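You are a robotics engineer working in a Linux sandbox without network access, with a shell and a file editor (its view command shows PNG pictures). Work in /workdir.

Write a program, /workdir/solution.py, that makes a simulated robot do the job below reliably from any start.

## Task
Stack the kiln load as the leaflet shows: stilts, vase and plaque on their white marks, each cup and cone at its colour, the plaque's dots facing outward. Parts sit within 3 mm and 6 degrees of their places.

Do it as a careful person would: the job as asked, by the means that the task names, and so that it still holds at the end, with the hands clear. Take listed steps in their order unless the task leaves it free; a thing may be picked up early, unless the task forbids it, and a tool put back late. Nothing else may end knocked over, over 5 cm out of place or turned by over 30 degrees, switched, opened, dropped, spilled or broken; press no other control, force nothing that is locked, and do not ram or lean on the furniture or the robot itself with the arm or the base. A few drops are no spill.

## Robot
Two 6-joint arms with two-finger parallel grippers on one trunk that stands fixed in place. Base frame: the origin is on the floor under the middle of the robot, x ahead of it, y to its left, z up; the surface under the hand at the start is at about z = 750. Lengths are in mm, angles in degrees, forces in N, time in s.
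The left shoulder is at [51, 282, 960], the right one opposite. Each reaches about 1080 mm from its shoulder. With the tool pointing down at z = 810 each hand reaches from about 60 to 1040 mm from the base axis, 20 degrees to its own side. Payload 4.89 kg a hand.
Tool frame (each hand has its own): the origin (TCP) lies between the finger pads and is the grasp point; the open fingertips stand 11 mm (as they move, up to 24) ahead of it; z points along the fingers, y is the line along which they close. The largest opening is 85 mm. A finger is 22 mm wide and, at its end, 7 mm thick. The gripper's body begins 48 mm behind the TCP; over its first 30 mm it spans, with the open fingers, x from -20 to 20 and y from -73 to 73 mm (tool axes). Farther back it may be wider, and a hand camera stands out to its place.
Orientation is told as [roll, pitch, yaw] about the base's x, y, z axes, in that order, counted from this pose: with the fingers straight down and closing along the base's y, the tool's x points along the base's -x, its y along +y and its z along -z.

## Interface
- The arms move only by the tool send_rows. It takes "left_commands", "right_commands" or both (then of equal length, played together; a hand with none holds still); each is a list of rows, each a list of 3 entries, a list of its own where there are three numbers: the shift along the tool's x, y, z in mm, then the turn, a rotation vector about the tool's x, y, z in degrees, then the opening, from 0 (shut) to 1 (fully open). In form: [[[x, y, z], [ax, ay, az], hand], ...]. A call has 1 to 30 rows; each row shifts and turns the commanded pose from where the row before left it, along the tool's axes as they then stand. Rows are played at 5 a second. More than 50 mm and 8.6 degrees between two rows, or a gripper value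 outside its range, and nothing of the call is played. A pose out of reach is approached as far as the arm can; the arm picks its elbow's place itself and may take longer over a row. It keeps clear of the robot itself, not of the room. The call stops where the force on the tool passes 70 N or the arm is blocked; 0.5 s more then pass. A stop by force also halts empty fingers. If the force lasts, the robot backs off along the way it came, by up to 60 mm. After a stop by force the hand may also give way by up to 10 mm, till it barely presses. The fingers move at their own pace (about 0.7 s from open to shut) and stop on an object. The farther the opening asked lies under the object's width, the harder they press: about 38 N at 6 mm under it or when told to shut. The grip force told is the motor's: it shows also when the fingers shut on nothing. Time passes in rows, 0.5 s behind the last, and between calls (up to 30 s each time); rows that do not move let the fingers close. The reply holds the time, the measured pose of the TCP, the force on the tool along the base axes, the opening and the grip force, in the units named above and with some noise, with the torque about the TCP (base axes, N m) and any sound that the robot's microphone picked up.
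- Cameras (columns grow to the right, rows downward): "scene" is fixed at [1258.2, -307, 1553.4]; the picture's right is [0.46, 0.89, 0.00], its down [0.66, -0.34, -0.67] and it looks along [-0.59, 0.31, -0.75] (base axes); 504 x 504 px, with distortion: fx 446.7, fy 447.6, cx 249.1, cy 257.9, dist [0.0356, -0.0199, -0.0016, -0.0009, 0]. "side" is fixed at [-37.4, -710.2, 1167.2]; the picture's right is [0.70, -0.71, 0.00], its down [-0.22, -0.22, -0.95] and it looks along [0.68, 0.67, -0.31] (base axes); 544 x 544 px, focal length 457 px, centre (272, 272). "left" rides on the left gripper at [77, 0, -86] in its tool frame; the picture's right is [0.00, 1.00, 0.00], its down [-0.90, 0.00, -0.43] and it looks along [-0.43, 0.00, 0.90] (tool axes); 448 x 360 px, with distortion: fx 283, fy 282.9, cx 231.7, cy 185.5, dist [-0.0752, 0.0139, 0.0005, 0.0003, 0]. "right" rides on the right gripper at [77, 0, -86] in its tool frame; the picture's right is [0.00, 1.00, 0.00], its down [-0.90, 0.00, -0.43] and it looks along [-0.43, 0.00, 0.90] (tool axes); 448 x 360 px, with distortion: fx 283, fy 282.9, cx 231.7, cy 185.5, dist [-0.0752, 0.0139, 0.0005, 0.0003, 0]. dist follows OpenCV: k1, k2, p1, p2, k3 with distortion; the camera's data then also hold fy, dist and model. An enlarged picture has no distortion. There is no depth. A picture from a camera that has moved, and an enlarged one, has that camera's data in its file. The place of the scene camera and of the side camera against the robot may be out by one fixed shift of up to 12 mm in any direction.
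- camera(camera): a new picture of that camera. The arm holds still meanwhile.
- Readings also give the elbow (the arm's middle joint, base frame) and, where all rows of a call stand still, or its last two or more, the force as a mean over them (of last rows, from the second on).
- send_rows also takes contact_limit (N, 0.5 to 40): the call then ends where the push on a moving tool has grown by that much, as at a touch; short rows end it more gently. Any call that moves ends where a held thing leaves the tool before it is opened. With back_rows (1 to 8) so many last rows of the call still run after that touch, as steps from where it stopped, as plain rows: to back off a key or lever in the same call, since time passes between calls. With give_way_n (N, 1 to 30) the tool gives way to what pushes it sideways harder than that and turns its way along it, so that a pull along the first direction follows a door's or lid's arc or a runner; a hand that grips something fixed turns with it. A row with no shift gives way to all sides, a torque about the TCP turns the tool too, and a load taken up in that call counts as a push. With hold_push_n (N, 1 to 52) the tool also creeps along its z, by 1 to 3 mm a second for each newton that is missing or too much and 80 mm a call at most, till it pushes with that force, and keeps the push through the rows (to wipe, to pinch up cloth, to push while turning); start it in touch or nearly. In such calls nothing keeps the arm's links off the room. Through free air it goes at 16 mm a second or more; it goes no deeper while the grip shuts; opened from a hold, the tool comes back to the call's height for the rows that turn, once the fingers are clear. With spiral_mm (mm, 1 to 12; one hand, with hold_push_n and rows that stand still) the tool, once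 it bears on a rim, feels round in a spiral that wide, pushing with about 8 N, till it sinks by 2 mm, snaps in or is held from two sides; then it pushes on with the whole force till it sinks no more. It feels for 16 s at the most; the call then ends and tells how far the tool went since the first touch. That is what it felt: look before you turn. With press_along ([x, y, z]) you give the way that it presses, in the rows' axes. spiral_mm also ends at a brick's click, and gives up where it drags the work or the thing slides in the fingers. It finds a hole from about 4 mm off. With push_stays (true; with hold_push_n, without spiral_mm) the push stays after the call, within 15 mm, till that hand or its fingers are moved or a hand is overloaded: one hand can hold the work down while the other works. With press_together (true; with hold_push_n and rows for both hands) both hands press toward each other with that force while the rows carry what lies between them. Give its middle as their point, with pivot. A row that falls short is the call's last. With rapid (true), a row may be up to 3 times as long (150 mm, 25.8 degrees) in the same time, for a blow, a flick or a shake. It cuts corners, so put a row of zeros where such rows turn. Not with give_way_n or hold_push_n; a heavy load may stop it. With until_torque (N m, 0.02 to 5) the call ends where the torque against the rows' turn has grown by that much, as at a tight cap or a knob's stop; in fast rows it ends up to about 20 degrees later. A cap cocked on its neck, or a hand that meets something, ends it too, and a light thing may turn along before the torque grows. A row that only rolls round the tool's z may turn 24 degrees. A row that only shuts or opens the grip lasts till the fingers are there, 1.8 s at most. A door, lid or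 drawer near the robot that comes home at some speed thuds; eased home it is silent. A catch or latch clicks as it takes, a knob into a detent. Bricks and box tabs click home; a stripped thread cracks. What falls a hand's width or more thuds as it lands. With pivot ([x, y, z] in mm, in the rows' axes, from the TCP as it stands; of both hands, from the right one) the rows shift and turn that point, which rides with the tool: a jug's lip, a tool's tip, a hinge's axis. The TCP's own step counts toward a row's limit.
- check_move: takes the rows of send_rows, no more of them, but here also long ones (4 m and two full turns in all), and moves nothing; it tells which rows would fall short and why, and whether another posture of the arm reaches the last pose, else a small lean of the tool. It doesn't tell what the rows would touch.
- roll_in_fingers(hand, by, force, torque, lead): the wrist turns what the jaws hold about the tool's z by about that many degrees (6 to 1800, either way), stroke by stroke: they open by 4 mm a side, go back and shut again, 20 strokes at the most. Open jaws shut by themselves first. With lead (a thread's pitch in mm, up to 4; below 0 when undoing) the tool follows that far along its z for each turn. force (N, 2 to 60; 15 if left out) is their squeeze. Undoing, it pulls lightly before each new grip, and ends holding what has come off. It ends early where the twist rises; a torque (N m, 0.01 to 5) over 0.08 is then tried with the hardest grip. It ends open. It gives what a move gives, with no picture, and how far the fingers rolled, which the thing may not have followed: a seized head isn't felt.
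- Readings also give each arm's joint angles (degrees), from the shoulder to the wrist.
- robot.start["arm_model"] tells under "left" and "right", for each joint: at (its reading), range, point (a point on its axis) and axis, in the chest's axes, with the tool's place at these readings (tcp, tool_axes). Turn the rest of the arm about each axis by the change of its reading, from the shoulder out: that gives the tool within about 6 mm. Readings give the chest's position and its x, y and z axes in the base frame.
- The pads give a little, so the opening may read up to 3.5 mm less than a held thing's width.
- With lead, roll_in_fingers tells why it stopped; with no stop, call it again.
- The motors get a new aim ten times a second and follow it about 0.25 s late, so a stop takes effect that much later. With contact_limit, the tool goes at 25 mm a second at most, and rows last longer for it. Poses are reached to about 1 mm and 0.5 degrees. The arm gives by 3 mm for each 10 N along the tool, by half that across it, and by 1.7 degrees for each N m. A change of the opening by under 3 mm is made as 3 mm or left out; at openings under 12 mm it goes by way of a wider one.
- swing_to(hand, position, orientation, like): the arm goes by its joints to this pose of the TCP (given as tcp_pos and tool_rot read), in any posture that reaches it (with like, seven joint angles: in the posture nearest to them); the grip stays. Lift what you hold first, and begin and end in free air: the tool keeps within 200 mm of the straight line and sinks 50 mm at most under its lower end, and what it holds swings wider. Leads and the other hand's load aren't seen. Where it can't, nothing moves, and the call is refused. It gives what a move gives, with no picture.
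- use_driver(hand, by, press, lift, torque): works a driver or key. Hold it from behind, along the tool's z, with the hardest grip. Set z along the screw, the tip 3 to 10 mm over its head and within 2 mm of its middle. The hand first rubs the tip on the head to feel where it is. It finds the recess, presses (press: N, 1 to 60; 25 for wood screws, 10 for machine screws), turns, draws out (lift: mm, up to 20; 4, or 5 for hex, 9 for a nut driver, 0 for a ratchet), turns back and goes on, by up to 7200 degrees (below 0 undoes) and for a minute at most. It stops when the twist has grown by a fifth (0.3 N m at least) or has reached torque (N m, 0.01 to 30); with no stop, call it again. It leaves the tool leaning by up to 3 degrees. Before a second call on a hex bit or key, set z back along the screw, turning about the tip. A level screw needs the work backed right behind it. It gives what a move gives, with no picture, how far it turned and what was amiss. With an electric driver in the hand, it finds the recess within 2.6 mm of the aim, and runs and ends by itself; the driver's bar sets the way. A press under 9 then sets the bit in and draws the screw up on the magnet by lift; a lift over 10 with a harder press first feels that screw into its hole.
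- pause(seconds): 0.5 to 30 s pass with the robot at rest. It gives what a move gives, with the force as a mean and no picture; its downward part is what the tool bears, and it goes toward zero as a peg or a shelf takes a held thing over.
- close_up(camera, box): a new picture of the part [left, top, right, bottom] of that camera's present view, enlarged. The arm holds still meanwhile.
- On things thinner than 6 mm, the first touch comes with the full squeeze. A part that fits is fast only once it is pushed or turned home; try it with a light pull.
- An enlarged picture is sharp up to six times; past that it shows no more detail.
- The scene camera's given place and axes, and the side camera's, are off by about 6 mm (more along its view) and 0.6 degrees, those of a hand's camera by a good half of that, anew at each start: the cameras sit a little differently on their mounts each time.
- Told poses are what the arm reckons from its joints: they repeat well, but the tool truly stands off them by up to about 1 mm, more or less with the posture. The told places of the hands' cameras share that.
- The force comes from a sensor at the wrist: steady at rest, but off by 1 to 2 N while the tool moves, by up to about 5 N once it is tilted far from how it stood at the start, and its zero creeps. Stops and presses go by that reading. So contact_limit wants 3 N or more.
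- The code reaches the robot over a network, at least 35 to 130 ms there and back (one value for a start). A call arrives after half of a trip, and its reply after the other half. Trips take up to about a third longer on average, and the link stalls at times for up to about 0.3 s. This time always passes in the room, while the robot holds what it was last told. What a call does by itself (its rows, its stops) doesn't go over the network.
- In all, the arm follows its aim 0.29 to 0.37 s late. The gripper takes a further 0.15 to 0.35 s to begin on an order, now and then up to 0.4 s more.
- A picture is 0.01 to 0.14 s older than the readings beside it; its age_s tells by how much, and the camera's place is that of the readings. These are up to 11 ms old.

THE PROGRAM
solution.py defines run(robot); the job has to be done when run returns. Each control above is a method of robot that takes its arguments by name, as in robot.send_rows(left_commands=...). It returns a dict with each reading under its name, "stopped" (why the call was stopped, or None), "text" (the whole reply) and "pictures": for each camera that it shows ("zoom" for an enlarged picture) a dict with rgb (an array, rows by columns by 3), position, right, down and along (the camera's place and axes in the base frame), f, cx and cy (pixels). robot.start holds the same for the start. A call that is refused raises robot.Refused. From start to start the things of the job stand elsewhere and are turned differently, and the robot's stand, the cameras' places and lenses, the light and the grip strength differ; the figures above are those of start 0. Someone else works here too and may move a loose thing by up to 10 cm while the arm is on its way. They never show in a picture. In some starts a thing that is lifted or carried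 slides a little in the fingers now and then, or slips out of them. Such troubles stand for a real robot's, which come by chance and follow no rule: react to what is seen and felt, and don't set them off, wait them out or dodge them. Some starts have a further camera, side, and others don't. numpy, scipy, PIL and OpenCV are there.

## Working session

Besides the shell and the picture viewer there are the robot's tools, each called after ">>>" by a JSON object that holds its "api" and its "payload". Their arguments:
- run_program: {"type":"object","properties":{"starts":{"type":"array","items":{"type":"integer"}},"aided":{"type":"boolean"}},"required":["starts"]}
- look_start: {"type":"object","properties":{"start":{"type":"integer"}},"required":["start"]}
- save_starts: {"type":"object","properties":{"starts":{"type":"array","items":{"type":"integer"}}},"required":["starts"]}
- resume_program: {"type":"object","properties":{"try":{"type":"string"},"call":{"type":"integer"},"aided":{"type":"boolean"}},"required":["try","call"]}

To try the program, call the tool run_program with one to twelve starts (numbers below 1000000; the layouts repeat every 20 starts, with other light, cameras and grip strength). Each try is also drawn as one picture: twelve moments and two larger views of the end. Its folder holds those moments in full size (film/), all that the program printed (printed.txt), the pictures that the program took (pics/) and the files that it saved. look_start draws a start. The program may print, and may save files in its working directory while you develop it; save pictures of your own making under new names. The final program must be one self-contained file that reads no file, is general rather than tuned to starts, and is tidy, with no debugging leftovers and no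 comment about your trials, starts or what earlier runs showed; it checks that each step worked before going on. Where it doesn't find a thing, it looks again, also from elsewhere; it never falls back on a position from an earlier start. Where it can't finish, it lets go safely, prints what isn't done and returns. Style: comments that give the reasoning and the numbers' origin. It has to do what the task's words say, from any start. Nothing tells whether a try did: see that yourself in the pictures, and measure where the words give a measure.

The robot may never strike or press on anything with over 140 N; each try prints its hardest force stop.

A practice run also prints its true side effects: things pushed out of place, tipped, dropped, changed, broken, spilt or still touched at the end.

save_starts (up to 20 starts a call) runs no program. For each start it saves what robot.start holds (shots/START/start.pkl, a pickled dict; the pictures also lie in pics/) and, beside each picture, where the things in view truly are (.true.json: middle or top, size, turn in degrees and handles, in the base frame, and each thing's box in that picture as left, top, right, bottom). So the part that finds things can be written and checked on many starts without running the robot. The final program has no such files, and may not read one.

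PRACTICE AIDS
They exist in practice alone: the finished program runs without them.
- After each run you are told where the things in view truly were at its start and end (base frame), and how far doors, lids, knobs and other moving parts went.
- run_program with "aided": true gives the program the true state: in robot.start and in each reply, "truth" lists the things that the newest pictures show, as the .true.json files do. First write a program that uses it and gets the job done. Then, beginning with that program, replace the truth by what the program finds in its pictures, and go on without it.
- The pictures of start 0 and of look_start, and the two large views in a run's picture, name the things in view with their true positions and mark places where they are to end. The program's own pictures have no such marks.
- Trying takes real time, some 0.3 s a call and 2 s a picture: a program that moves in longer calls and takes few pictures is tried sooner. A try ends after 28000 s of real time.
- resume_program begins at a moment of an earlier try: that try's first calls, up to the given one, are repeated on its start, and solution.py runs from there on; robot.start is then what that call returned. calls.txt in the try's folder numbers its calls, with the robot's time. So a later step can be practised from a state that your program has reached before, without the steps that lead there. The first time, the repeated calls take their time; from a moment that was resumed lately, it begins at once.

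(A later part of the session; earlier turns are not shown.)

```bash
cd /workdir && cat src/10_geometry* src/20_parts* src/30_views*
```

```text
import collections
import copy
import functools
import itertools

import cv2
import numpy as np
from scipy.optimize import least_squares
from scipy.spatial import ConvexHull
from scipy.spatial.transform import Rotation

TABLE = 750.0  # height of the table top, from the robot's description


class Trouble(Exception):
    """A step did not work; the message says what was seen or felt."""


# ---------------------------------------------------------------------------------------
# Poses are 4 x 4 matrices; lengths are in mm and angles in degrees throughout.
# ---------------------------------------------------------------------------------------

def pose(rotation, position=(0, 0, 0)):
    out = np.eye(4)
    out[:3, :3], out[:3, 3] = rotation, position
    return out


def shift(x=0.0, y=0.0, z=0.0):
    return pose(np.eye(3), (x, y, z))


def turn(axis, degrees):
    return pose(Rotation.from_euler(axis, degrees, degrees=True).as_matrix())


def twist(six):
    """The pose given by a shift and a rotation vector."""
    return pose(Rotation.from_rotvec(six[3:], degrees=True).as_matrix(), six[:3])


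def untwist(matrix):
    return np.r_[matrix[:3, 3], Rotation.from_matrix(matrix[:3, :3]).as_rotvec(degrees=True)]


def inverse(matrix):
    return pose(matrix[:3, :3].T, -matrix[:3, :3].T @ matrix[:3, 3])


def moved(matrix, points):
    return np.asarray(points) @ matrix[:3, :3].T + matrix[:3, 3]


def wrap(angle, period=360.0):
    return (angle + period / 2) % period - period / 2


def heading(vector):
    return np.degrees(np.arctan2(vector[1], vector[0]))


def lean(matrix):
    """The angle between a pose's z axis and the vertical, 0 when upright."""
    return np.degrees(np.arccos(np.clip(matrix[2, 2], -1, 1)))


def level(matrix):
    """The same place and heading, standing exactly upright."""
    return shift(*matrix[:3, 3]) @ turn("z", heading(matrix[:3, 0]))


def circle(radius, z, x=0.0, y=0.0, corners=36, first=0.0):
    angles = np.radians(first + np.arange(corners) * 360 / corners)
    return np.c_[x + radius * np.cos(angles), y + radius * np.sin(angles), np.full(corners, z)]


def triangle(side, z, x=0.0, y=0.0):
    """An equilateral triangle about its centroid, with a corner along +y."""
    return circle(side / np.sqrt(3), z, x, y, corners=3, first=90)


def rectangle(length, width, z, y=0.0):
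    return np.array([[a * length / 2, y + b * width / 2, z]
                     for a, b in ((1, 1), (-1, 1), (-1, -1), (1, -1))])


def box(xs, ys, zs):
    return np.array(list(itertools.product(xs, ys, zs)), float)


def lathe(profile, x=0.0, y=0.0):
    return np.vstack([circle(radius, z, x, y) for radius, z in profile])


def dotted(loop, spacing):
    """Evenly spaced points along a closed polygon, and the direction at each."""
    steps = np.roll(loop, -1, axis=0) - loop
    lengths = np.linalg.norm(steps, axis=1)
    ends = np.cumsum(lengths)
    count = max(3, int(ends[-1] / spacing))
    along = (np.arange(count) + 0.5) * ends[-1] / count
    edge = np.searchsorted(ends, along)
    directions = steps[edge] / lengths[edge, None]
    return loop[edge] + directions * (along - ends[edge] + lengths[edge])[:, None], directions


class Shape:
    """A body as a union of convex pieces, with the lines that show on its surface."""

    def __init__(self, pieces, lines=()):
        self.pieces, self.lines = list(pieces), list(lines)
        self.planes = [np.unique(ConvexHull(p).equations.round(4), axis=0) for p in self.pieces]
        self.points = np.vstack(self.pieces)
        low, high = self.points.min(axis=0), self.points.max(axis=0)
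        self.height = high[2]
        self.middle = (low + high) / 2
        self.radius = np.linalg.norm(self.points - self.middle, axis=1).max()

    def hides(self, eye, points, margin):
        """Which points the body, grown by the margin, hides from the eye (body frame)."""
        hidden = np.zeros(len(points), bool)
        rays = points - eye
        share = np.clip(rays @ (self.middle - eye) / (rays ** 2).sum(axis=1), 0, 1)
        miss = np.linalg.norm(eye + share[:, None] * rays - self.middle, axis=1)
        near = miss < self.radius + 3 * abs(margin)
        for planes in self.planes if near.any() else ():
            outside = planes[:, :3] @ eye + planes[:, 3] - margin
            rate = rays[near] @ planes[:, :3].T
            crossing = -outside / np.where(rate == 0, 1e-9, rate)
            enters = np.where(rate < 0, crossing, 0).max(axis=1)
            leaves = np.where(rate >= 0, crossing, 1).min(axis=1)
            hidden[near] |= np.maximum(enters, 0) < np.minimum(leaves, 1)
        return hidden


# ---------------------------------------------------------------------------------------
# The kit. Sizes were measured in enlarged pictures. A part's origin is the middle of its
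# foot; seen from the kiln's front, x points to the right and y to the back.
# ---------------------------------------------------------------------------------------

POSTS = ((0.0, 52.0), (-80.0, -50.0), (80.0, -50.0))  # pegs, props and the plates' holes
RINGS = ((-43.0, 0.0), (43.0, 0.0))                   # the cups' marks on the slab
VASE_MARK = (-68.0, 32.0)                             # the shelf's two white marks
PLAQUE_MARK = (0.0, -46.0)
FINGER_HOLES = ((-27.0, 5.0), (27.0, 5.0))            # a plate is lifted by the web between
SOCKETS = ((-30.0, -2.0), (0.0, -2.0), (30.0, -2.0))  # in the plaque, corners to the back
SLAB_TOP, PLATE_TOP, SOCKET_FLOOR, RACK_FLOOR = 20.0, 9.0, 6.0, 4.0
TALL, SHORT, SPIGOT = 85.0, 70.0, 16.0                # the props' shoulders, and what is above


def plate(marks=()):
    holes = ([circle(6.7, PLATE_TOP, *at) for at in POSTS]
             + [circle(15.3, PLATE_TOP, *at) for at in FINGER_HOLES])
    return Shape([box((-99.9, 99.9), (-69.9, 69.9), (0, PLATE_TOP))],
                 [rectangle(199.8, 139.8, PLATE_TOP), *holes, *marks])


def prop(shoulder):
    rim, top = shoulder - 0.4, shoulder + SPIGOT + 0.4
    return Shape([lathe([(13.4, 0), (14, 0.6), (14, rim)]),
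                  lathe([(6, rim), (6, top - 2), (4, top)])],
                 [circle(14, rim), circle(4, top), circle(14, 0.5), circle(8.2, 0)])


def cone():
    foot, waist, tip = triangle(16.2, 0), triangle(16.4, 30), triangle(5.3, 54)
    ridges = [np.array([a[k], b[k]]) for a, b in ((foot, waist), (waist, tip)) for k in range(3)]
    return Shape([np.vstack([foot, waist, tip])], [tip, foot, *ridges])


SLAB = Shape([box((-99.9, 99.9), (-69.9, 69.9), (0, 19))]
             + [lathe([(5.8, 19.5), (5.8, 24.5), (4, 26.5)], *at) for at in POSTS],
             [circle(r, SLAB_TOP, *at) for at in RINGS for r in (27.2, 32)]
             + [rectangle(199.8, 139.8, 19)] + [circle(4, 26.5, *at) for at in POSTS])
SHELF = plate([circle(22.2, PLATE_TOP + 0.3, *VASE_MARK), circle(26.8, PLATE_TOP + 0.3, *VASE_MARK),
               rectangle(94, 34, PLATE_TOP + 0.3, PLAQUE_MARK[1])])
COVER = plate()
STAND = Shape([box((x - 7, x + 7), (-62, 62), (0, 22)) for x in (-58, 58)])  # under a waiting plate
RACK = Shape([box((-65, 65), (-19, 19), (0, 12))],
             [rectangle(130, 38, 12)] + [circle(10.3, 12, x) for x in (-44, 0, 44)])
STILT = Shape([lathe([(23.3, 0), (24, 1), (24, 11.2), (21, 14.2)])]
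              + [lathe([(3, 14.2), (1.1, 18)], *at) for at in circle(13.5, 0, corners=3)[:, :2]],
              [circle(21, 14.2), circle(24, 11.2), circle(23.3, 0)])
CUP = Shape([lathe([(22.2, 0), (25, 4.4), (26.5, 22.7), (24.5, 46.5)])],
            [circle(20.9, 46.5), circle(24.5, 46.5), circle(22.2, 0)])
VASE = Shape([lathe([(16.3, 0), (20, 4.3), (20.9, 22.5), (19.6, 27.3), (12.6, 41)]),
              lathe([(4.7, 33), (14, 52.3), (12.5, 53.3)])],
             [circle(14, 52.3), circle(12.5, 53.3), circle(16.3, 0)])
PLAQUE = Shape([box((-45, 45), (-15, 15), (0, 16.2))],
               [rectangle(90, 30, z) for z in (16.2, 0)]
               + [triangle(22.8, 16.2, *at) for at in SOCKETS])
TALL_PROP, SHORT_PROP, CONE = prop(TALL), prop(SHORT), cone()

ROUND, PLATES = (TALL_PROP, SHORT_PROP, CUP, VASE), (SHELF, COVER)

# The ways in which a shape can rest, by how many quarter turns in the fingers set it upright.
UPRIGHT, ON_SIDE, UPSIDE_DOWN = np.eye(4), turn("x", 90), turn("x", 180)
RESTS = {shape: [[UPRIGHT], [ON_SIDE], [UPSIDE_DOWN]] for shape in (*ROUND, STILT)}
RESTS |= {shape: [[UPRIGHT]] for shape in PLATES}
RESTS[CONE] = [[UPRIGHT], [ON_SIDE]]
RESTS[PLAQUE] = [[UPRIGHT], [turn("y", 90), turn("y", -90)], [ON_SIDE, turn("x", -90), UPSIDE_DOWN]]


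def resting(shape, attitude):
    """A shape in some attitude, with its middle over the origin and its lowest point at 0."""
    middle = moved(attitude, shape.middle)
    return shift(-middle[0], -middle[1], -moved(attitude, shape.points)[:, 2].min()) @ attitude


def turns_to_right(shape, at):
    """How many quarter turns a part is from upright."""
    if shape is not PLAQUE:  # the others have like sides all round
        return min(round(lean(at) / 90), len(RESTS[shape]) - 1)
    return max((attitude[2, :3] @ at[2, :3], turns)
               for turns, attitudes in enumerate(RESTS[shape]) for attitude in attitudes)[1]


def tip_reach(opening):
    """How far the fingertips stand ahead of the TCP: they swing on links of 57 mm."""
    return 24.2 - 57 + np.sqrt(57 ** 2 - (opening / 2 - 6) ** 2)


@functools.cache
def fingers(opening):
    """Both fingers in the tool frame, as the other hand's camera shows them from two sides."""
    pad, tip = opening / 2, tip_reach(opening)
    pieces = []
    for side in (1, -1):
        for sections in (((11, pad, pad + 7, tip), (11, pad, pad + 13, tip - 12),
                          (11, pad, pad + 13, tip - 40)),
                         ((14, pad, pad + 32, tip - 41), (14, 30, 61 + pad / 5, -90)),
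                         ((20, pad, pad + 14, tip - 38), (20, 5, 20, -80))):
            pieces.append(np.vstack([box((-half, half), (side * inner, side * outer), [z])
                                     for half, inner, outer, z in sections]))
    return Shape(pieces)


HAND_BODY = Shape([box((-20, 20), (-38, 38), (-47, -95)),       # palm
                   lathe([(39, -95), (39, -240)]),              # body and force sensor
                   box((38, 98), (-22, 22), (-81, -114)),       # camera
                   box((-55, -28), (-19, 19), (-81, -120))])    # connector


# ---------------------------------------------------------------------------------------
# Pictures, and measuring a body in them by its edges
# ---------------------------------------------------------------------------------------

# The share of a body's edges that must show for it to count as seen. A part that is there
# shows 0.45 to 0.95 of them, one that has been moved away about 0.1.
SEEN = 0.33


class View:
    """An undistorted picture from a hand's camera, with the hand that shows in it."""

    def __init__(self, picture, camera, opening):
        self.rgb = picture["rgb"].astype(np.float32)
        self.size = np.array(self.rgb.shape[1::-1])
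        self.f, self.centre = picture["f"], np.array([picture["cx"], picture["cy"]])
        self.told, self.camera, self.reading = camera_pose(picture), camera, camera.reading
        self.hand = fingers(round(opening))
        red, green, blue = cv2.split(cv2.GaussianBlur(self.rgb, (0, 0), 0.8))
        # Colour differences count double: shadows change the brightness but not the hue.
        self.channels = cv2.merge([(red + green + blue) / 3, 2 * (red - green), 2 * (green - blue)])

    @property
    def pose(self):
        return self.camera.offset @ self.told @ self.camera.mount

    @property
    def tool(self):
        return self.camera.offset @ self.told @ inverse(self.camera.told_mount)

    def project(self, points, camera=None):
        local = moved(inverse(self.pose if camera is None else camera), points)
        return self.centre + self.f * local[..., :2] / np.maximum(local[..., 2:], 1)

    def scale(self, point):
        """Pixels to the millimetre at a point."""
        return self.f / max(moved(inverse(self.pose), point)[2], 1)

    def shows(self, points, bodies=()):
        """Which points lie in the picture, clear of the hand and of these (shape, pose)."""
        pixels = self.project(points)
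        seen = ((pixels > 3) & (pixels < self.size - 4)).all(axis=1)
        for shape, at, margin in [(self.hand, self.tool, 1.5), *((s, a, -0.3) for s, a in bodies)]:
            back = inverse(at)
            seen[seen] = ~shape.hides(moved(back, self.pose[:3, 3]), moved(back, points[seen]),
                                      margin)
        return seen

    def outline(self, shape, at):
        """Each piece's silhouette, as a loop of points in the body's frame."""
        return [piece[cv2.convexHull(self.project(moved(at, piece)).astype(np.float32),
                                     returnPoints=False)[:, 0]] for piece in shape.pieces]


def camera_pose(picture):
    axes = np.column_stack([picture["right"], picture["down"], picture["along"]])
    return pose(Rotation.from_matrix(axes).as_matrix(), picture["position"])


def sample(image, pixels):
    pixels = np.float32(pixels)
    return cv2.remap(image, pixels[..., 0], pixels[..., 1], cv2.INTER_LINEAR,
                     borderMode=cv2.BORDER_REPLICATE)


class Edges:
    """What a view shows across the lines where a body at some pose would have its edges."""

    def __init__(self, view, shape, at, others, reach):
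        self.view = view
        self.scale = view.scale(moved(at, shape.middle))
        loops = view.outline(shape, at) + shape.lines
        points, directions = (np.vstack(a) for a in
                              zip(*(dotted(loop, max(1.0, 6 / self.scale)) for loop in loops)))
        seen = view.shows(moved(at, points), [(shape, at), *others])
        self.points = points[seen]
        self.pixels = view.project(moved(at, self.points))
        along = view.project(moved(at, self.points + 0.1 * directions[seen])) - self.pixels
        along /= np.linalg.norm(along, axis=1, keepdims=True) + 1e-9
        self.normals = along[:, ::-1] * (1, -1)
        self.half = int(reach * self.scale) + 4
        self.strength = np.zeros((len(self.points), 2 * self.half + 1), np.float32)
        if len(self.points):
            across = np.arange(-self.half - 1, self.half + 2)[:, None] * self.normals[:, None]
            # Averaging along the edge takes out the camera's grain.
            profile = np.mean([sample(view.channels, (self.pixels + k * along)[:, None] + across)
                               for k in (-3, -1.5, 0, 1.5, 3)], axis=0)
            self.strength = np.linalg.norm(profile[:, 2:] - profile[:, :-2], axis=2) / 2
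        # An edge stands out from the slope around it, which a shadow's soft rim doesn't.
        # Grain leaves about 1 grey level a pixel, so from 2.5 on it counts as half sure.
        floor = cv2.morphologyEx(self.strength, cv2.MORPH_OPEN, np.ones((1, 11), np.uint8)) \
            if len(self.points) else 0
        sharp = (self.strength - floor) ** 2
        self.sureness = sharp / (sharp + 2.5 ** 2)

    def offsets(self, at, camera=None):
        """How far, in pixels across each line, the edges move when the body stands at `at`."""
        pixels = self.view.project(moved(at, self.points), camera)
        return ((pixels - self.pixels) * self.normals).sum(axis=1)

    def nearest(self, spread):
        """The best edge near each line: its offset in pixels, and how sure it is."""
        left, mid, right = self.strength[:, :-2], self.strength[:, 1:-1], self.strength[:, 2:]
        steps = np.arange(1 - self.half, self.half)
        weight = (self.sureness[:, 1:-1] * ((mid >= left) & (mid > right))
                  * np.exp(-0.5 * (steps / spread) ** 2))
        best = np.arange(len(mid)), (weight * mid ** 0.3).argmax(axis=1)
        bend = np.minimum(left[best] - 2 * mid[best] + right[best], -1e-6)
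        return steps[best[1]] + np.clip((left[best] - right[best]) / (2 * bend), -1, 1), weight[best]


class Trial:
    """One guess at a body's pose, to be bettered against some views.

    `play` tells how far the guess may be out along and about the axes of `frame`.
    """

    def __init__(self, views, shape, guess, play, others, frame):
        self.views, self.shape, self.guess, self.others = views, shape, guess, others
        self.frame = shift(*moved(guess, shape.middle)) if frame is None else frame
        self.free = np.flatnonzero(play)
        self.play = np.array(play, float)[self.free]
        self.values, self.coarse = np.zeros(len(self.free)), 1.0

    def placed(self, values):
        six = np.zeros(6)
        six[self.free] = values
        return self.frame @ twist(six) @ inverse(self.frame) @ self.guess

    def edges(self, reach):
        edges = (Edges(view, self.shape, self.placed(self.values), self.others, reach)
                 for view in self.views)
        return [e for e in edges if len(e.points) > 10]

    def search(self):
        """Try all poses within the play; return the share of edges that the best one meets."""
        ends = [moved(self.placed(end), self.shape.points) for end in np.diag(self.play)]
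        edges = self.edges(np.linalg.norm(np.linalg.norm(
            ends - moved(self.guess, self.shape.points), axis=2).max(axis=1)))
        if not edges:
            return 0.0
        rates = [np.array([e.offsets(self.placed(0.1 * unit)) * 10
                           for unit in np.eye(len(self.free))]) for e in edges]
        # The grid is as fine as 2 pixels where 6000 poses allow it.
        counts = self.play * np.sqrt((np.hstack(rates) ** 2).mean(axis=1)) / 2
        while np.prod(2 * (counts / self.coarse).round() + 1) > 6000:
            self.coarse *= 1.15
        grid = np.array(list(itertools.product(*(
            np.arange(-n, n + 1) * p / max(n, 1)
            for p, n in zip(self.play, (counts / self.coarse).round())))))
        votes = 0
        for e, rate in zip(edges, rates):
            soft = cv2.GaussianBlur(e.sureness, (0, 1), 0.8 * self.coarse)
            index = np.clip((grid @ rate).round().astype(int) + e.half, 0, 2 * e.half)
            votes = votes + soft[np.arange(len(soft)), index].sum(axis=1)
        self.values = grid[np.argmax(votes)]
        return votes.max() / sum(len(e.points) for e in edges)

    def polish(self):
        """Draw the pose onto the nearest edges; return it, and the share that confirm it."""
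        scale = min(view.scale(moved(self.guess, self.shape.middle)) for view in self.views)
        for spread in (3.0 * self.coarse, 2.5, 1.5):
            edges = self.edges(2.5 * spread / scale)
            if not edges:
                return self.guess, 0.0
            found = [e.nearest(spread) for e in edges]

            def misfit(values):
                at = self.placed(values)
                return np.concatenate([(e.offsets(at) - offset) * np.sqrt(weight)
                                       for e, (offset, weight) in zip(edges, found)]
                                      + [0.5 * values / self.play])

            self.values = least_squares(misfit, self.values, loss="cauchy", f_scale=spread / 3,
                                        max_nfev=15).x
        at = self.placed(self.values)
        return at, np.concatenate([weight * (abs(e.offsets(at) - offset) < 1.5)
                                   for e, (offset, weight) in zip(edges, found)]).mean()


def fit(views, shape, guesses, play, others=(), frame=None):
    """Measure a body from one or more guesses: its pose, and the share of edges confirmed.

    Without a frame, the play counts along and about the base's axes, at the body's middle.
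    """
    trials = [Trial(views, shape, guess, play, others, frame)
              for guess in np.reshape(guesses, (-1, 4, 4))]
    trials.sort(key=lambda trial: -trial.search())
    return max((trial.polish() for trial in trials[:4]), key=lambda result: result[1])


def spikes_turn(view, at):
    """The turn that brings a stilt's model onto its three dark spikes."""
    grey = [sample(view.channels, view.project(moved(at, circle(r, 15.5, corners=120)))[None])[0, :, 0]
            for r in (8, 13.5, 19)]
    dark = np.log((grey[0] + grey[2]) / 2 + 4) - np.log(grey[1] + 4)
    return turn("z", 3 * np.argmax(np.convolve(np.tile(dark, 3), np.hanning(11), "same")[120:240]
                                   .reshape(3, 40).sum(axis=0)))


def calibrate(camera, views, slab):
    """Find how a camera really sits on its hand from views of the slab; return the slab.

    The told mount is out by about 4 mm and 0.4 degrees. Views from several sides and
    heights agree on one place for the slab only with the true mount.
    """
    poses = [fit([view], SLAB, slab, (9, 9, 4, 0, 0, 3))[0] for view in views]
    spread = np.r_[[4.0] * 3, [0.4] * 3, 20, 20, 2, 10]
    values = np.r_[untwist(camera.mount), np.zeros(4)]

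    def placed(trial):
        return slab @ shift(*trial[6:9]) @ turn("z", trial[9])

    for window in (3.0, 2.0, 1.5):
        edges = [Edges(view, SLAB, at, (), 3) for view, at in zip(views, poses)]
        found = [e.nearest(window) for e in edges]

        def misfit(trial):
            # Edges count in tenths: those of one view share that view's error of pose.
            return np.concatenate(
                [(e.offsets(placed(trial), e.view.told @ twist(trial[:6])) - offset)
                 * np.sqrt(weight) for e, (offset, weight) in zip(edges, found)]
                + [2 * trial / spread])

        values = least_squares(misfit, values, loss="soft_l1", x_scale=spread).x
        camera.mount = twist(values[:6])
        poses = [fit([view], SLAB, placed(values), (1, 1, 1, 0, 0, 0.5))[0] for view in views]
    scatter = max(np.linalg.norm((at - placed(values))[:2, 3]) for at in poses)
    return placed(values), scatter
```

>>> {"api": "run_program", "payload": {"starts": [15,16,19,36,39,35], "aided": true}}

```text
start 15: the program ran to its end; ended at 741 s after 402 calls; force stops 0; side effects: none; picture: runs/026_start15/film.png
truly, at the start (base frame, mm): tall kiln prop middle [813.0, -65.0, 801.0], turned -104.0 degrees; tall kiln prop middle [433.0, 195.0, 801.0], turned -38.0 degrees; tall kiln prop middle [572.0, 108.0, 801.0], turned -37.0 degrees; short kiln prop middle [650.0, -144.0, 793.0], turned 111.0 degrees; short kiln prop middle [597.0, -121.0, 793.0], turned -177.0 degrees; short kiln prop middle [543.0, 171.0, 793.0], turned -119.0 degrees; kiln stilt middle [684.0, 163.0, 759.0], turned 152.0 degrees; unfired pink cup middle [419.0, 392.0, 773.0], turned -40.0 degrees; kiln stilt middle [668.0, 263.0, 759.0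], turned 64.0 degrees; unfired blue cup middle [582.0, 281.0, 773.0], turned -129.0 degrees; kiln shelf middle [807.0, 242.0, 776.0], turned -87.0 degrees; kiln cover middle [810.0, -226.0, 776.0], turned -87.0 degrees; unfired green vase middle [487.0, -293.0, 776.0], turned 132.0 degrees; cone plaque middle [542.0, -179.0, 758.0], turned -178.0 degrees; yellow witness cone middle [787.0, -421.0, 777.0], turned -10.0 degrees; pink witness cone middle [632.0, -295.0, 777.0], turned 58.0 degrees
truly, at the end (base frame, mm): tall kiln prop middle [752.0, 0.0, 820.0], turned -119.0 degrees; tall kiln prop middle [650.0, -80.0, 820.0], turned -8.0 degrees; tall kiln prop middle [651.0, 80.0, 820.0], turned -37.0 degrees; short kiln prop middle [752.0, 0.0, 907.0], turned -9.0 degrees; short kiln prop middle [650.0, -80.0, 907.0], turned -147.0 degrees; short kiln prop middle [650.0, 80.0, 907.0], turned -149.0 degrees; kiln stilt middle [700.0, 42.0, 779.0], turned 151.0 degrees; unfired pink cup middle [700.0, 43.0, 811.0], turned -69.0 degrees; kiln stilt middle [700.0, -43.0, 779.0], turned 30.0 degrees; unfired blue cup middle [701.0, -44.0, 811.0], turned -159.0 degrees; kiln shelf middle [701.0, 0.0, 859.0], turned -90.0 degrees; kiln cover middle [700.0, 1.0, 938.0], turned -90.0 degrees; unfired green vase middle [733.0, 69.0, 890.0], turned 161.0 degrees; cone plaque middle [654.0, 0.0, 872.0], turned -90.0 degrees; yellow witness cone middle [655.0, 30.0, 897.0], turned -90.0 degrees; pink witness cone middle [651.0, -2.0, 897.0], turned 151.0 degrees
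placed 17

start 16: the program ran to its end; ended at 761 s after 423 calls; force stops 0; side effects: none; picture: runs/026_start16/film.png
truly, at the start (base frame, mm): tall kiln prop middle [667.0, 359.0, 801.0], turned 86.0 degrees; tall kiln prop middle [608.0, 160.0, 801.0], turned 13.0 degrees; tall kiln prop middle [828.0, 312.0, 801.0], turned -119.0 degrees; short kiln prop middle [550.0, -72.0, 793.0], turned 83.0 degrees; short kiln prop middle [941.0, -48.0, 793.0], turned -125.0 degrees; short kiln prop middle [627.0, -25.0, 793.0], turned -115.0 degrees; kiln stilt middle [824.0, 140.0, 759.0], turned 90.0 degrees; unfired pink cup middle [604.0, 430.0, 773.0], turned -136.0 degrees; kiln stilt middle [732.0, 165.0, 759.0], turned 120.0 degrees; unfired blue cup middle [724.0, 345.0, 773.0], turned 179.0 degrees; kiln shelf middle [936.0, 258.0, 776.0], turned -91.0 degrees; kiln cover middle [905.0, -235.0, 776.0], turned -90.0 degrees; unfired green vase middle [637.0, -413.0, 776.0], turned 93.0 degrees; cone plaque middle [683.0, -173.0, 758.0], turned -56.0 degrees; yellow witness cone middle [803.0, -336.0, 777.0], turned -111.0 degrees; pink witness cone middle [787.0, -194.0, 781.0], turned -94.0 degrees
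truly, at the end (base frame, mm): tall kiln prop middle [751.0, -80.0, 820.0], turned 101.0 degrees; tall kiln prop middle [852.0, 0.0, 820.0], turned 28.0 degrees; tall kiln prop middle [750.0, 80.0, 820.0], turned -134.0 degrees; short kiln prop middle [750.0, -79.0, 907.0], turned 113.0 degrees; short kiln prop middle [851.0, 1.0, 907.0], turned -64.0 degrees; short kiln prop middle [750.0, 80.0, 907.0], turned -145.0 degrees; kiln stilt middle [800.0, 43.0, 779.0], turned 30.0 degrees; unfired pink cup middle [802.0, 42.0, 811.0], turned 164.0 degrees; kiln stilt middle [800.0, -43.0, 779.0], turned 150.0 degrees; unfired blue cup middle [801.0, -43.0, 811.0], turned 149.0 degrees; kiln shelf middle [800.0, 1.0, 859.0], turned -90.0 degrees; kiln cover middle [799.0, 1.0, 938.0], turned -90.0 degrees; unfired green vase middle [831.0, 68.0, 890.0], turned 138.0 degrees; cone plaque middle [753.0, -1.0, 872.0], turned -90.0 degrees; yellow witness cone middle [753.0, 29.0, 897.0], turned -91.0 degrees; pink witness cone middle [750.0, -2.0, 897.0], turned 150.0 degrees
placed 17

start 19: the program ran to its end; ended at 897 s after 468 calls; force stops 0; side effects: none; picture: runs/026_start19/film.png
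truly, at the start (base frame, mm): tall kiln prop middle [965.0, 74.0, 801.0], turned 104.0 degrees; tall kiln prop middle [685.0, 19.0, 801.0], turned -57.0 degrees; tall kiln prop middle [666.0, 130.0, 801.0], turned -140.0 degrees; short kiln prop middle [534.0, -56.0, 793.0], turned -53.0 degrees; short kiln prop middle [971.0, -59.0, 793.0], turned -33.0 degrees; short kiln prop middle [659.0, -64.0, 793.0], turned 95.0 degrees; kiln stilt middle [739.0, 178.0, 759.0], turned -16.0 degrees; unfired pink cup middle [620.0, 304.0, 773.0], turned 10.0 degrees; kiln stilt middle [697.0, 256.0, 759.0], turned 85.0 degrees; unfired blue cup middle [712.0, 398.0, 773.0], turned -173.0 degrees; kiln shelf middle [899.0, 232.0, 776.0], turned -87.0 degrees; kiln cover middle [917.0, -262.0, 776.0], turned -81.0 degrees; unfired green vase middle [624.0, -399.0, 776.0], turned -139.0 degrees; cone plaque middle [767.0, -175.0, 758.0], turned -71.0 degrees; yellow witness cone middle [720.0, -409.0, 777.0], turned 33.0 degrees; pink witness cone middle [663.0, -233.0, 777.0], turned -118.0 degrees
truly, at the end (base frame, mm): tall kiln prop middle [853.0, 0.0, 820.0], turned 109.0 degrees; tall kiln prop middle [750.0, 80.0, 820.0], turned -53.0 degrees; tall kiln prop middle [750.0, -81.0, 820.0], turned -153.0 degrees; short kiln prop middle [750.0, -81.0, 907.0], turned -23.0 degrees; short kiln prop middle [852.0, 0.0, 907.0], turned -63.0 degrees; short kiln prop middle [750.0, 80.0, 907.0], turned 79.0 degrees; kiln stilt middle [800.0, 42.0, 779.0], turned 30.0 degrees; unfired pink cup middle [800.0, 43.0, 811.0], turned -5.0 degrees; kiln stilt middle [800.0, -43.0, 779.0], turned 30.0 degrees; unfired blue cup middle [799.0, -43.0, 811.0], turned 151.0 degrees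; kiln shelf middle [800.0, 0.0, 859.0], turned -90.0 degrees; kiln cover middle [799.0, 0.0, 938.0], turned -90.0 degrees; unfired green vase middle [832.0, 67.0, 890.0], turned -95.0 degrees; cone plaque middle [754.0, 0.0, 872.0], turned -89.0 degrees; yellow witness cone middle [750.0, 32.0, 897.0], turned 31.0 degrees; pink witness cone middle [751.0, -2.0, 897.0], turned 150.0 degrees
placed 17

start 36: the program ran to its end; ended at 947 s after 478 calls; force stops 0; side effects: none; picture: runs/026_start36/film.png
truly, at the start (base frame, mm): tall kiln prop middle [667.0, 359.0, 801.0], turned 86.0 degrees; tall kiln prop middle [608.0, 160.0, 801.0], turned 13.0 degrees; tall kiln prop middle [828.0, 312.0, 801.0], turned -119.0 degrees; short kiln prop middle [550.0, -72.0, 793.0], turned 83.0 degrees; short kiln prop middle [941.0, -48.0, 793.0], turned -125.0 degrees; short kiln prop middle [627.0, -25.0, 793.0], turned -115.0 degrees; kiln stilt middle [824.0, 140.0, 759.0], turned 90.0 degrees; unfired pink cup middle [604.0, 430.0, 773.0], turned -136.0 degrees; kiln stilt middle [732.0, 165.0, 759.0], turned 120.0 degrees; unfired blue cup middle [724.0, 345.0, 773.0], turned 179.0 degrees; kiln shelf middle [936.0, 258.0, 776.0], turned -91.0 degrees; kiln cover middle [905.0, -235.0, 776.0], turned -90.0 degrees; unfired green vase middle [637.0, -413.0, 776.0], turned 93.0 degrees; cone plaque middle [683.0, -173.0, 758.0], turned -56.0 degrees; yellow witness cone middle [803.0, -336.0, 777.0], turned -111.0 degrees; pink witness cone middle [787.0, -194.0, 781.0], turned -94.0 degrees
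truly, at the end (base frame, mm): tall kiln prop middle [751.0, 80.0, 820.0], turned 71.0 degrees; tall kiln prop middle [852.0, 0.0, 820.0], turned 28.0 degrees; tall kiln prop middle [750.0, -80.0, 820.0], turned -105.0 degrees; short kiln prop middle [750.0, -81.0, 907.0], turned 117.0 degrees; short kiln prop middle [852.0, 0.0, 907.0], turned -64.0 degrees; short kiln prop middle [750.0, 80.0, 907.0], turned -146.0 degrees; kiln stilt middle [800.0, 42.0, 779.0], turned 29.0 degrees; unfired pink cup middle [801.0, 42.0, 811.0], turned 179.0 degrees; kiln stilt middle [800.0, -43.0, 779.0], turned 150.0 degrees; unfired blue cup middle [801.0, -43.0, 811.0], turned 149.0 degrees; kiln shelf middle [800.0, 0.0, 859.0], turned -90.0 degrees; kiln cover middle [800.0, 0.0, 938.0], turned -90.0 degrees; unfired green vase middle [833.0, 68.0, 890.0], turned 138.0 degrees; cone plaque middle [754.0, 1.0, 872.0], turned -90.0 degrees; yellow witness cone middle [754.0, 31.0, 897.0], turned -90.0 degrees; pink witness cone middle [751.0, -1.0, 897.0], turned 149.0 degrees
placed 17

start 39: the program ran to its end; ended at 711 s after 406 calls; force stops 0; side effects: none; picture: runs/026_start39/film.png
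truly, at the start (base frame, mm): tall kiln prop middle [965.0, 74.0, 801.0], turned 104.0 degrees; tall kiln prop middle [685.0, 19.0, 801.0], turned -57.0 degrees; tall kiln prop middle [666.0, 130.0, 801.0], turned -140.0 degrees; short kiln prop middle [534.0, -56.0, 793.0], turned -53.0 degrees; short kiln prop middle [971.0, -59.0, 793.0], turned -33.0 degrees; short kiln prop middle [659.0, -64.0, 793.0], turned 95.0 degrees; kiln stilt middle [739.0, 178.0, 759.0], turned -16.0 degrees; unfired pink cup middle [620.0, 304.0, 773.0], turned 10.0 degrees; kiln stilt middle [697.0, 256.0, 759.0], turned 85.0 degrees; unfired blue cup middle [712.0, 398.0, 773.0], turned -173.0 degrees; kiln shelf middle [899.0, 232.0, 776.0], turned -87.0 degrees; kiln cover middle [917.0, -262.0, 776.0], turned -81.0 degrees; unfired green vase middle [624.0, -399.0, 776.0], turned -139.0 degrees; cone plaque middle [767.0, -175.0, 758.0], turned -71.0 degrees; yellow witness cone middle [720.0, -409.0, 777.0], turned 33.0 degrees; pink witness cone middle [663.0, -233.0, 777.0], turned -118.0 degrees
truly, at the end (base frame, mm): tall kiln prop middle [852.0, 1.0, 820.0], turned 106.0 degrees; tall kiln prop middle [750.0, 80.0, 820.0], turned -57.0 degrees; tall kiln prop middle [750.0, -80.0, 820.0], turned -155.0 degrees; short kiln prop middle [750.0, -80.0, 907.0], turned -23.0 degrees; short kiln prop middle [852.0, 0.0, 907.0], turned -63.0 degrees; short kiln prop middle [750.0, 80.0, 907.0], turned 79.0 degrees; kiln stilt middle [800.0, 43.0, 779.0], turned 30.0 degrees; unfired pink cup middle [800.0, 43.0, 811.0], turned -9.0 degrees; kiln stilt middle [800.0, -42.0, 779.0], turned 30.0 degrees; unfired blue cup middle [801.0, -42.0, 811.0], turned 154.0 degrees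; kiln shelf middle [800.0, 0.0, 859.0], turned -90.0 degrees; kiln cover middle [800.0, -1.0, 938.0], turned -90.0 degrees; unfired green vase middle [832.0, 68.0, 890.0], turned -94.0 degrees; cone plaque middle [754.0, -1.0, 872.0], turned -90.0 degrees; yellow witness cone middle [750.0, 30.0, 897.0], turned 29.0 degrees; pink witness cone middle [751.0, -3.0, 897.0], turned 150.0 degrees
placed 17

start 35: the program ran to its end; ended at 770 s after 427 calls; force stops 0; side effects: none; picture: runs/026_start35/film.png
truly, at the start (base frame, mm): tall kiln prop middle [813.0, -64.0, 801.0], turned -103.0 degrees; tall kiln prop middle [433.0, 195.0, 801.0], turned -38.0 degrees; tall kiln prop middle [572.0, 108.0, 801.0], turned -37.0 degrees; short kiln prop middle [650.0, -144.0, 793.0], turned 111.0 degrees; short kiln prop middle [597.0, -121.0, 793.0], turned -177.0 degrees; short kiln prop middle [543.0, 171.0, 793.0], turned -119.0 degrees; kiln stilt middle [684.0, 163.0, 759.0], turned 152.0 degrees; unfired pink cup middle [418.0, 393.0, 773.0], turned -40.0 degrees; kiln stilt middle [668.0, 264.0, 759.0], turned 64.0 degrees; unfired blue cup middle [582.0, 281.0, 773.0], turned -129.0 degrees; kiln shelf middle [807.0, 242.0, 776.0], turned -87.0 degrees; kiln cover middle [810.0, -226.0, 776.0], turned -87.0 degrees; unfired green vase middle [487.0, -293.0, 776.0], turned 132.0 degrees; cone plaque middle [542.0, -179.0, 758.0], turned -178.0 degrees; yellow witness cone middle [787.0, -420.0, 777.0], turned -10.0 degrees; pink witness cone middle [632.0, -295.0, 777.0], turned 58.0 degrees
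truly, at the end (base frame, mm): tall kiln prop middle [752.0, 0.0, 820.0], turned -119.0 degrees; tall kiln prop middle [650.0, -79.0, 820.0], turned -8.0 degrees; tall kiln prop middle [650.0, 81.0, 820.0], turned -37.0 degrees; short kiln prop middle [753.0, 0.0, 907.0], turned -9.0 degrees; short kiln prop middle [650.0, -80.0, 907.0], turned -147.0 degrees; short kiln prop middle [650.0, 81.0, 907.0], turned -150.0 degrees; kiln stilt middle [699.0, 43.0, 779.0], turned 150.0 degrees; unfired pink cup middle [700.0, 43.0, 811.0], turned -70.0 degrees; kiln stilt middle [700.0, -43.0, 779.0], turned 30.0 degrees; unfired blue cup middle [700.0, -43.0, 811.0], turned -159.0 degrees; kiln shelf middle [701.0, 0.0, 859.0], turned -90.0 degrees; kiln cover middle [700.0, 0.0, 939.0], turned -90.0 degrees; unfired green vase middle [733.0, 67.0, 890.0], turned 162.0 degrees; cone plaque middle [654.0, 0.0, 872.0], turned -90.0 degrees; yellow witness cone middle [654.0, 30.0, 897.0], turned -90.0 degrees; pink witness cone middle [650.0, -3.0, 897.0], turned 149.0 degrees
placed 17
```

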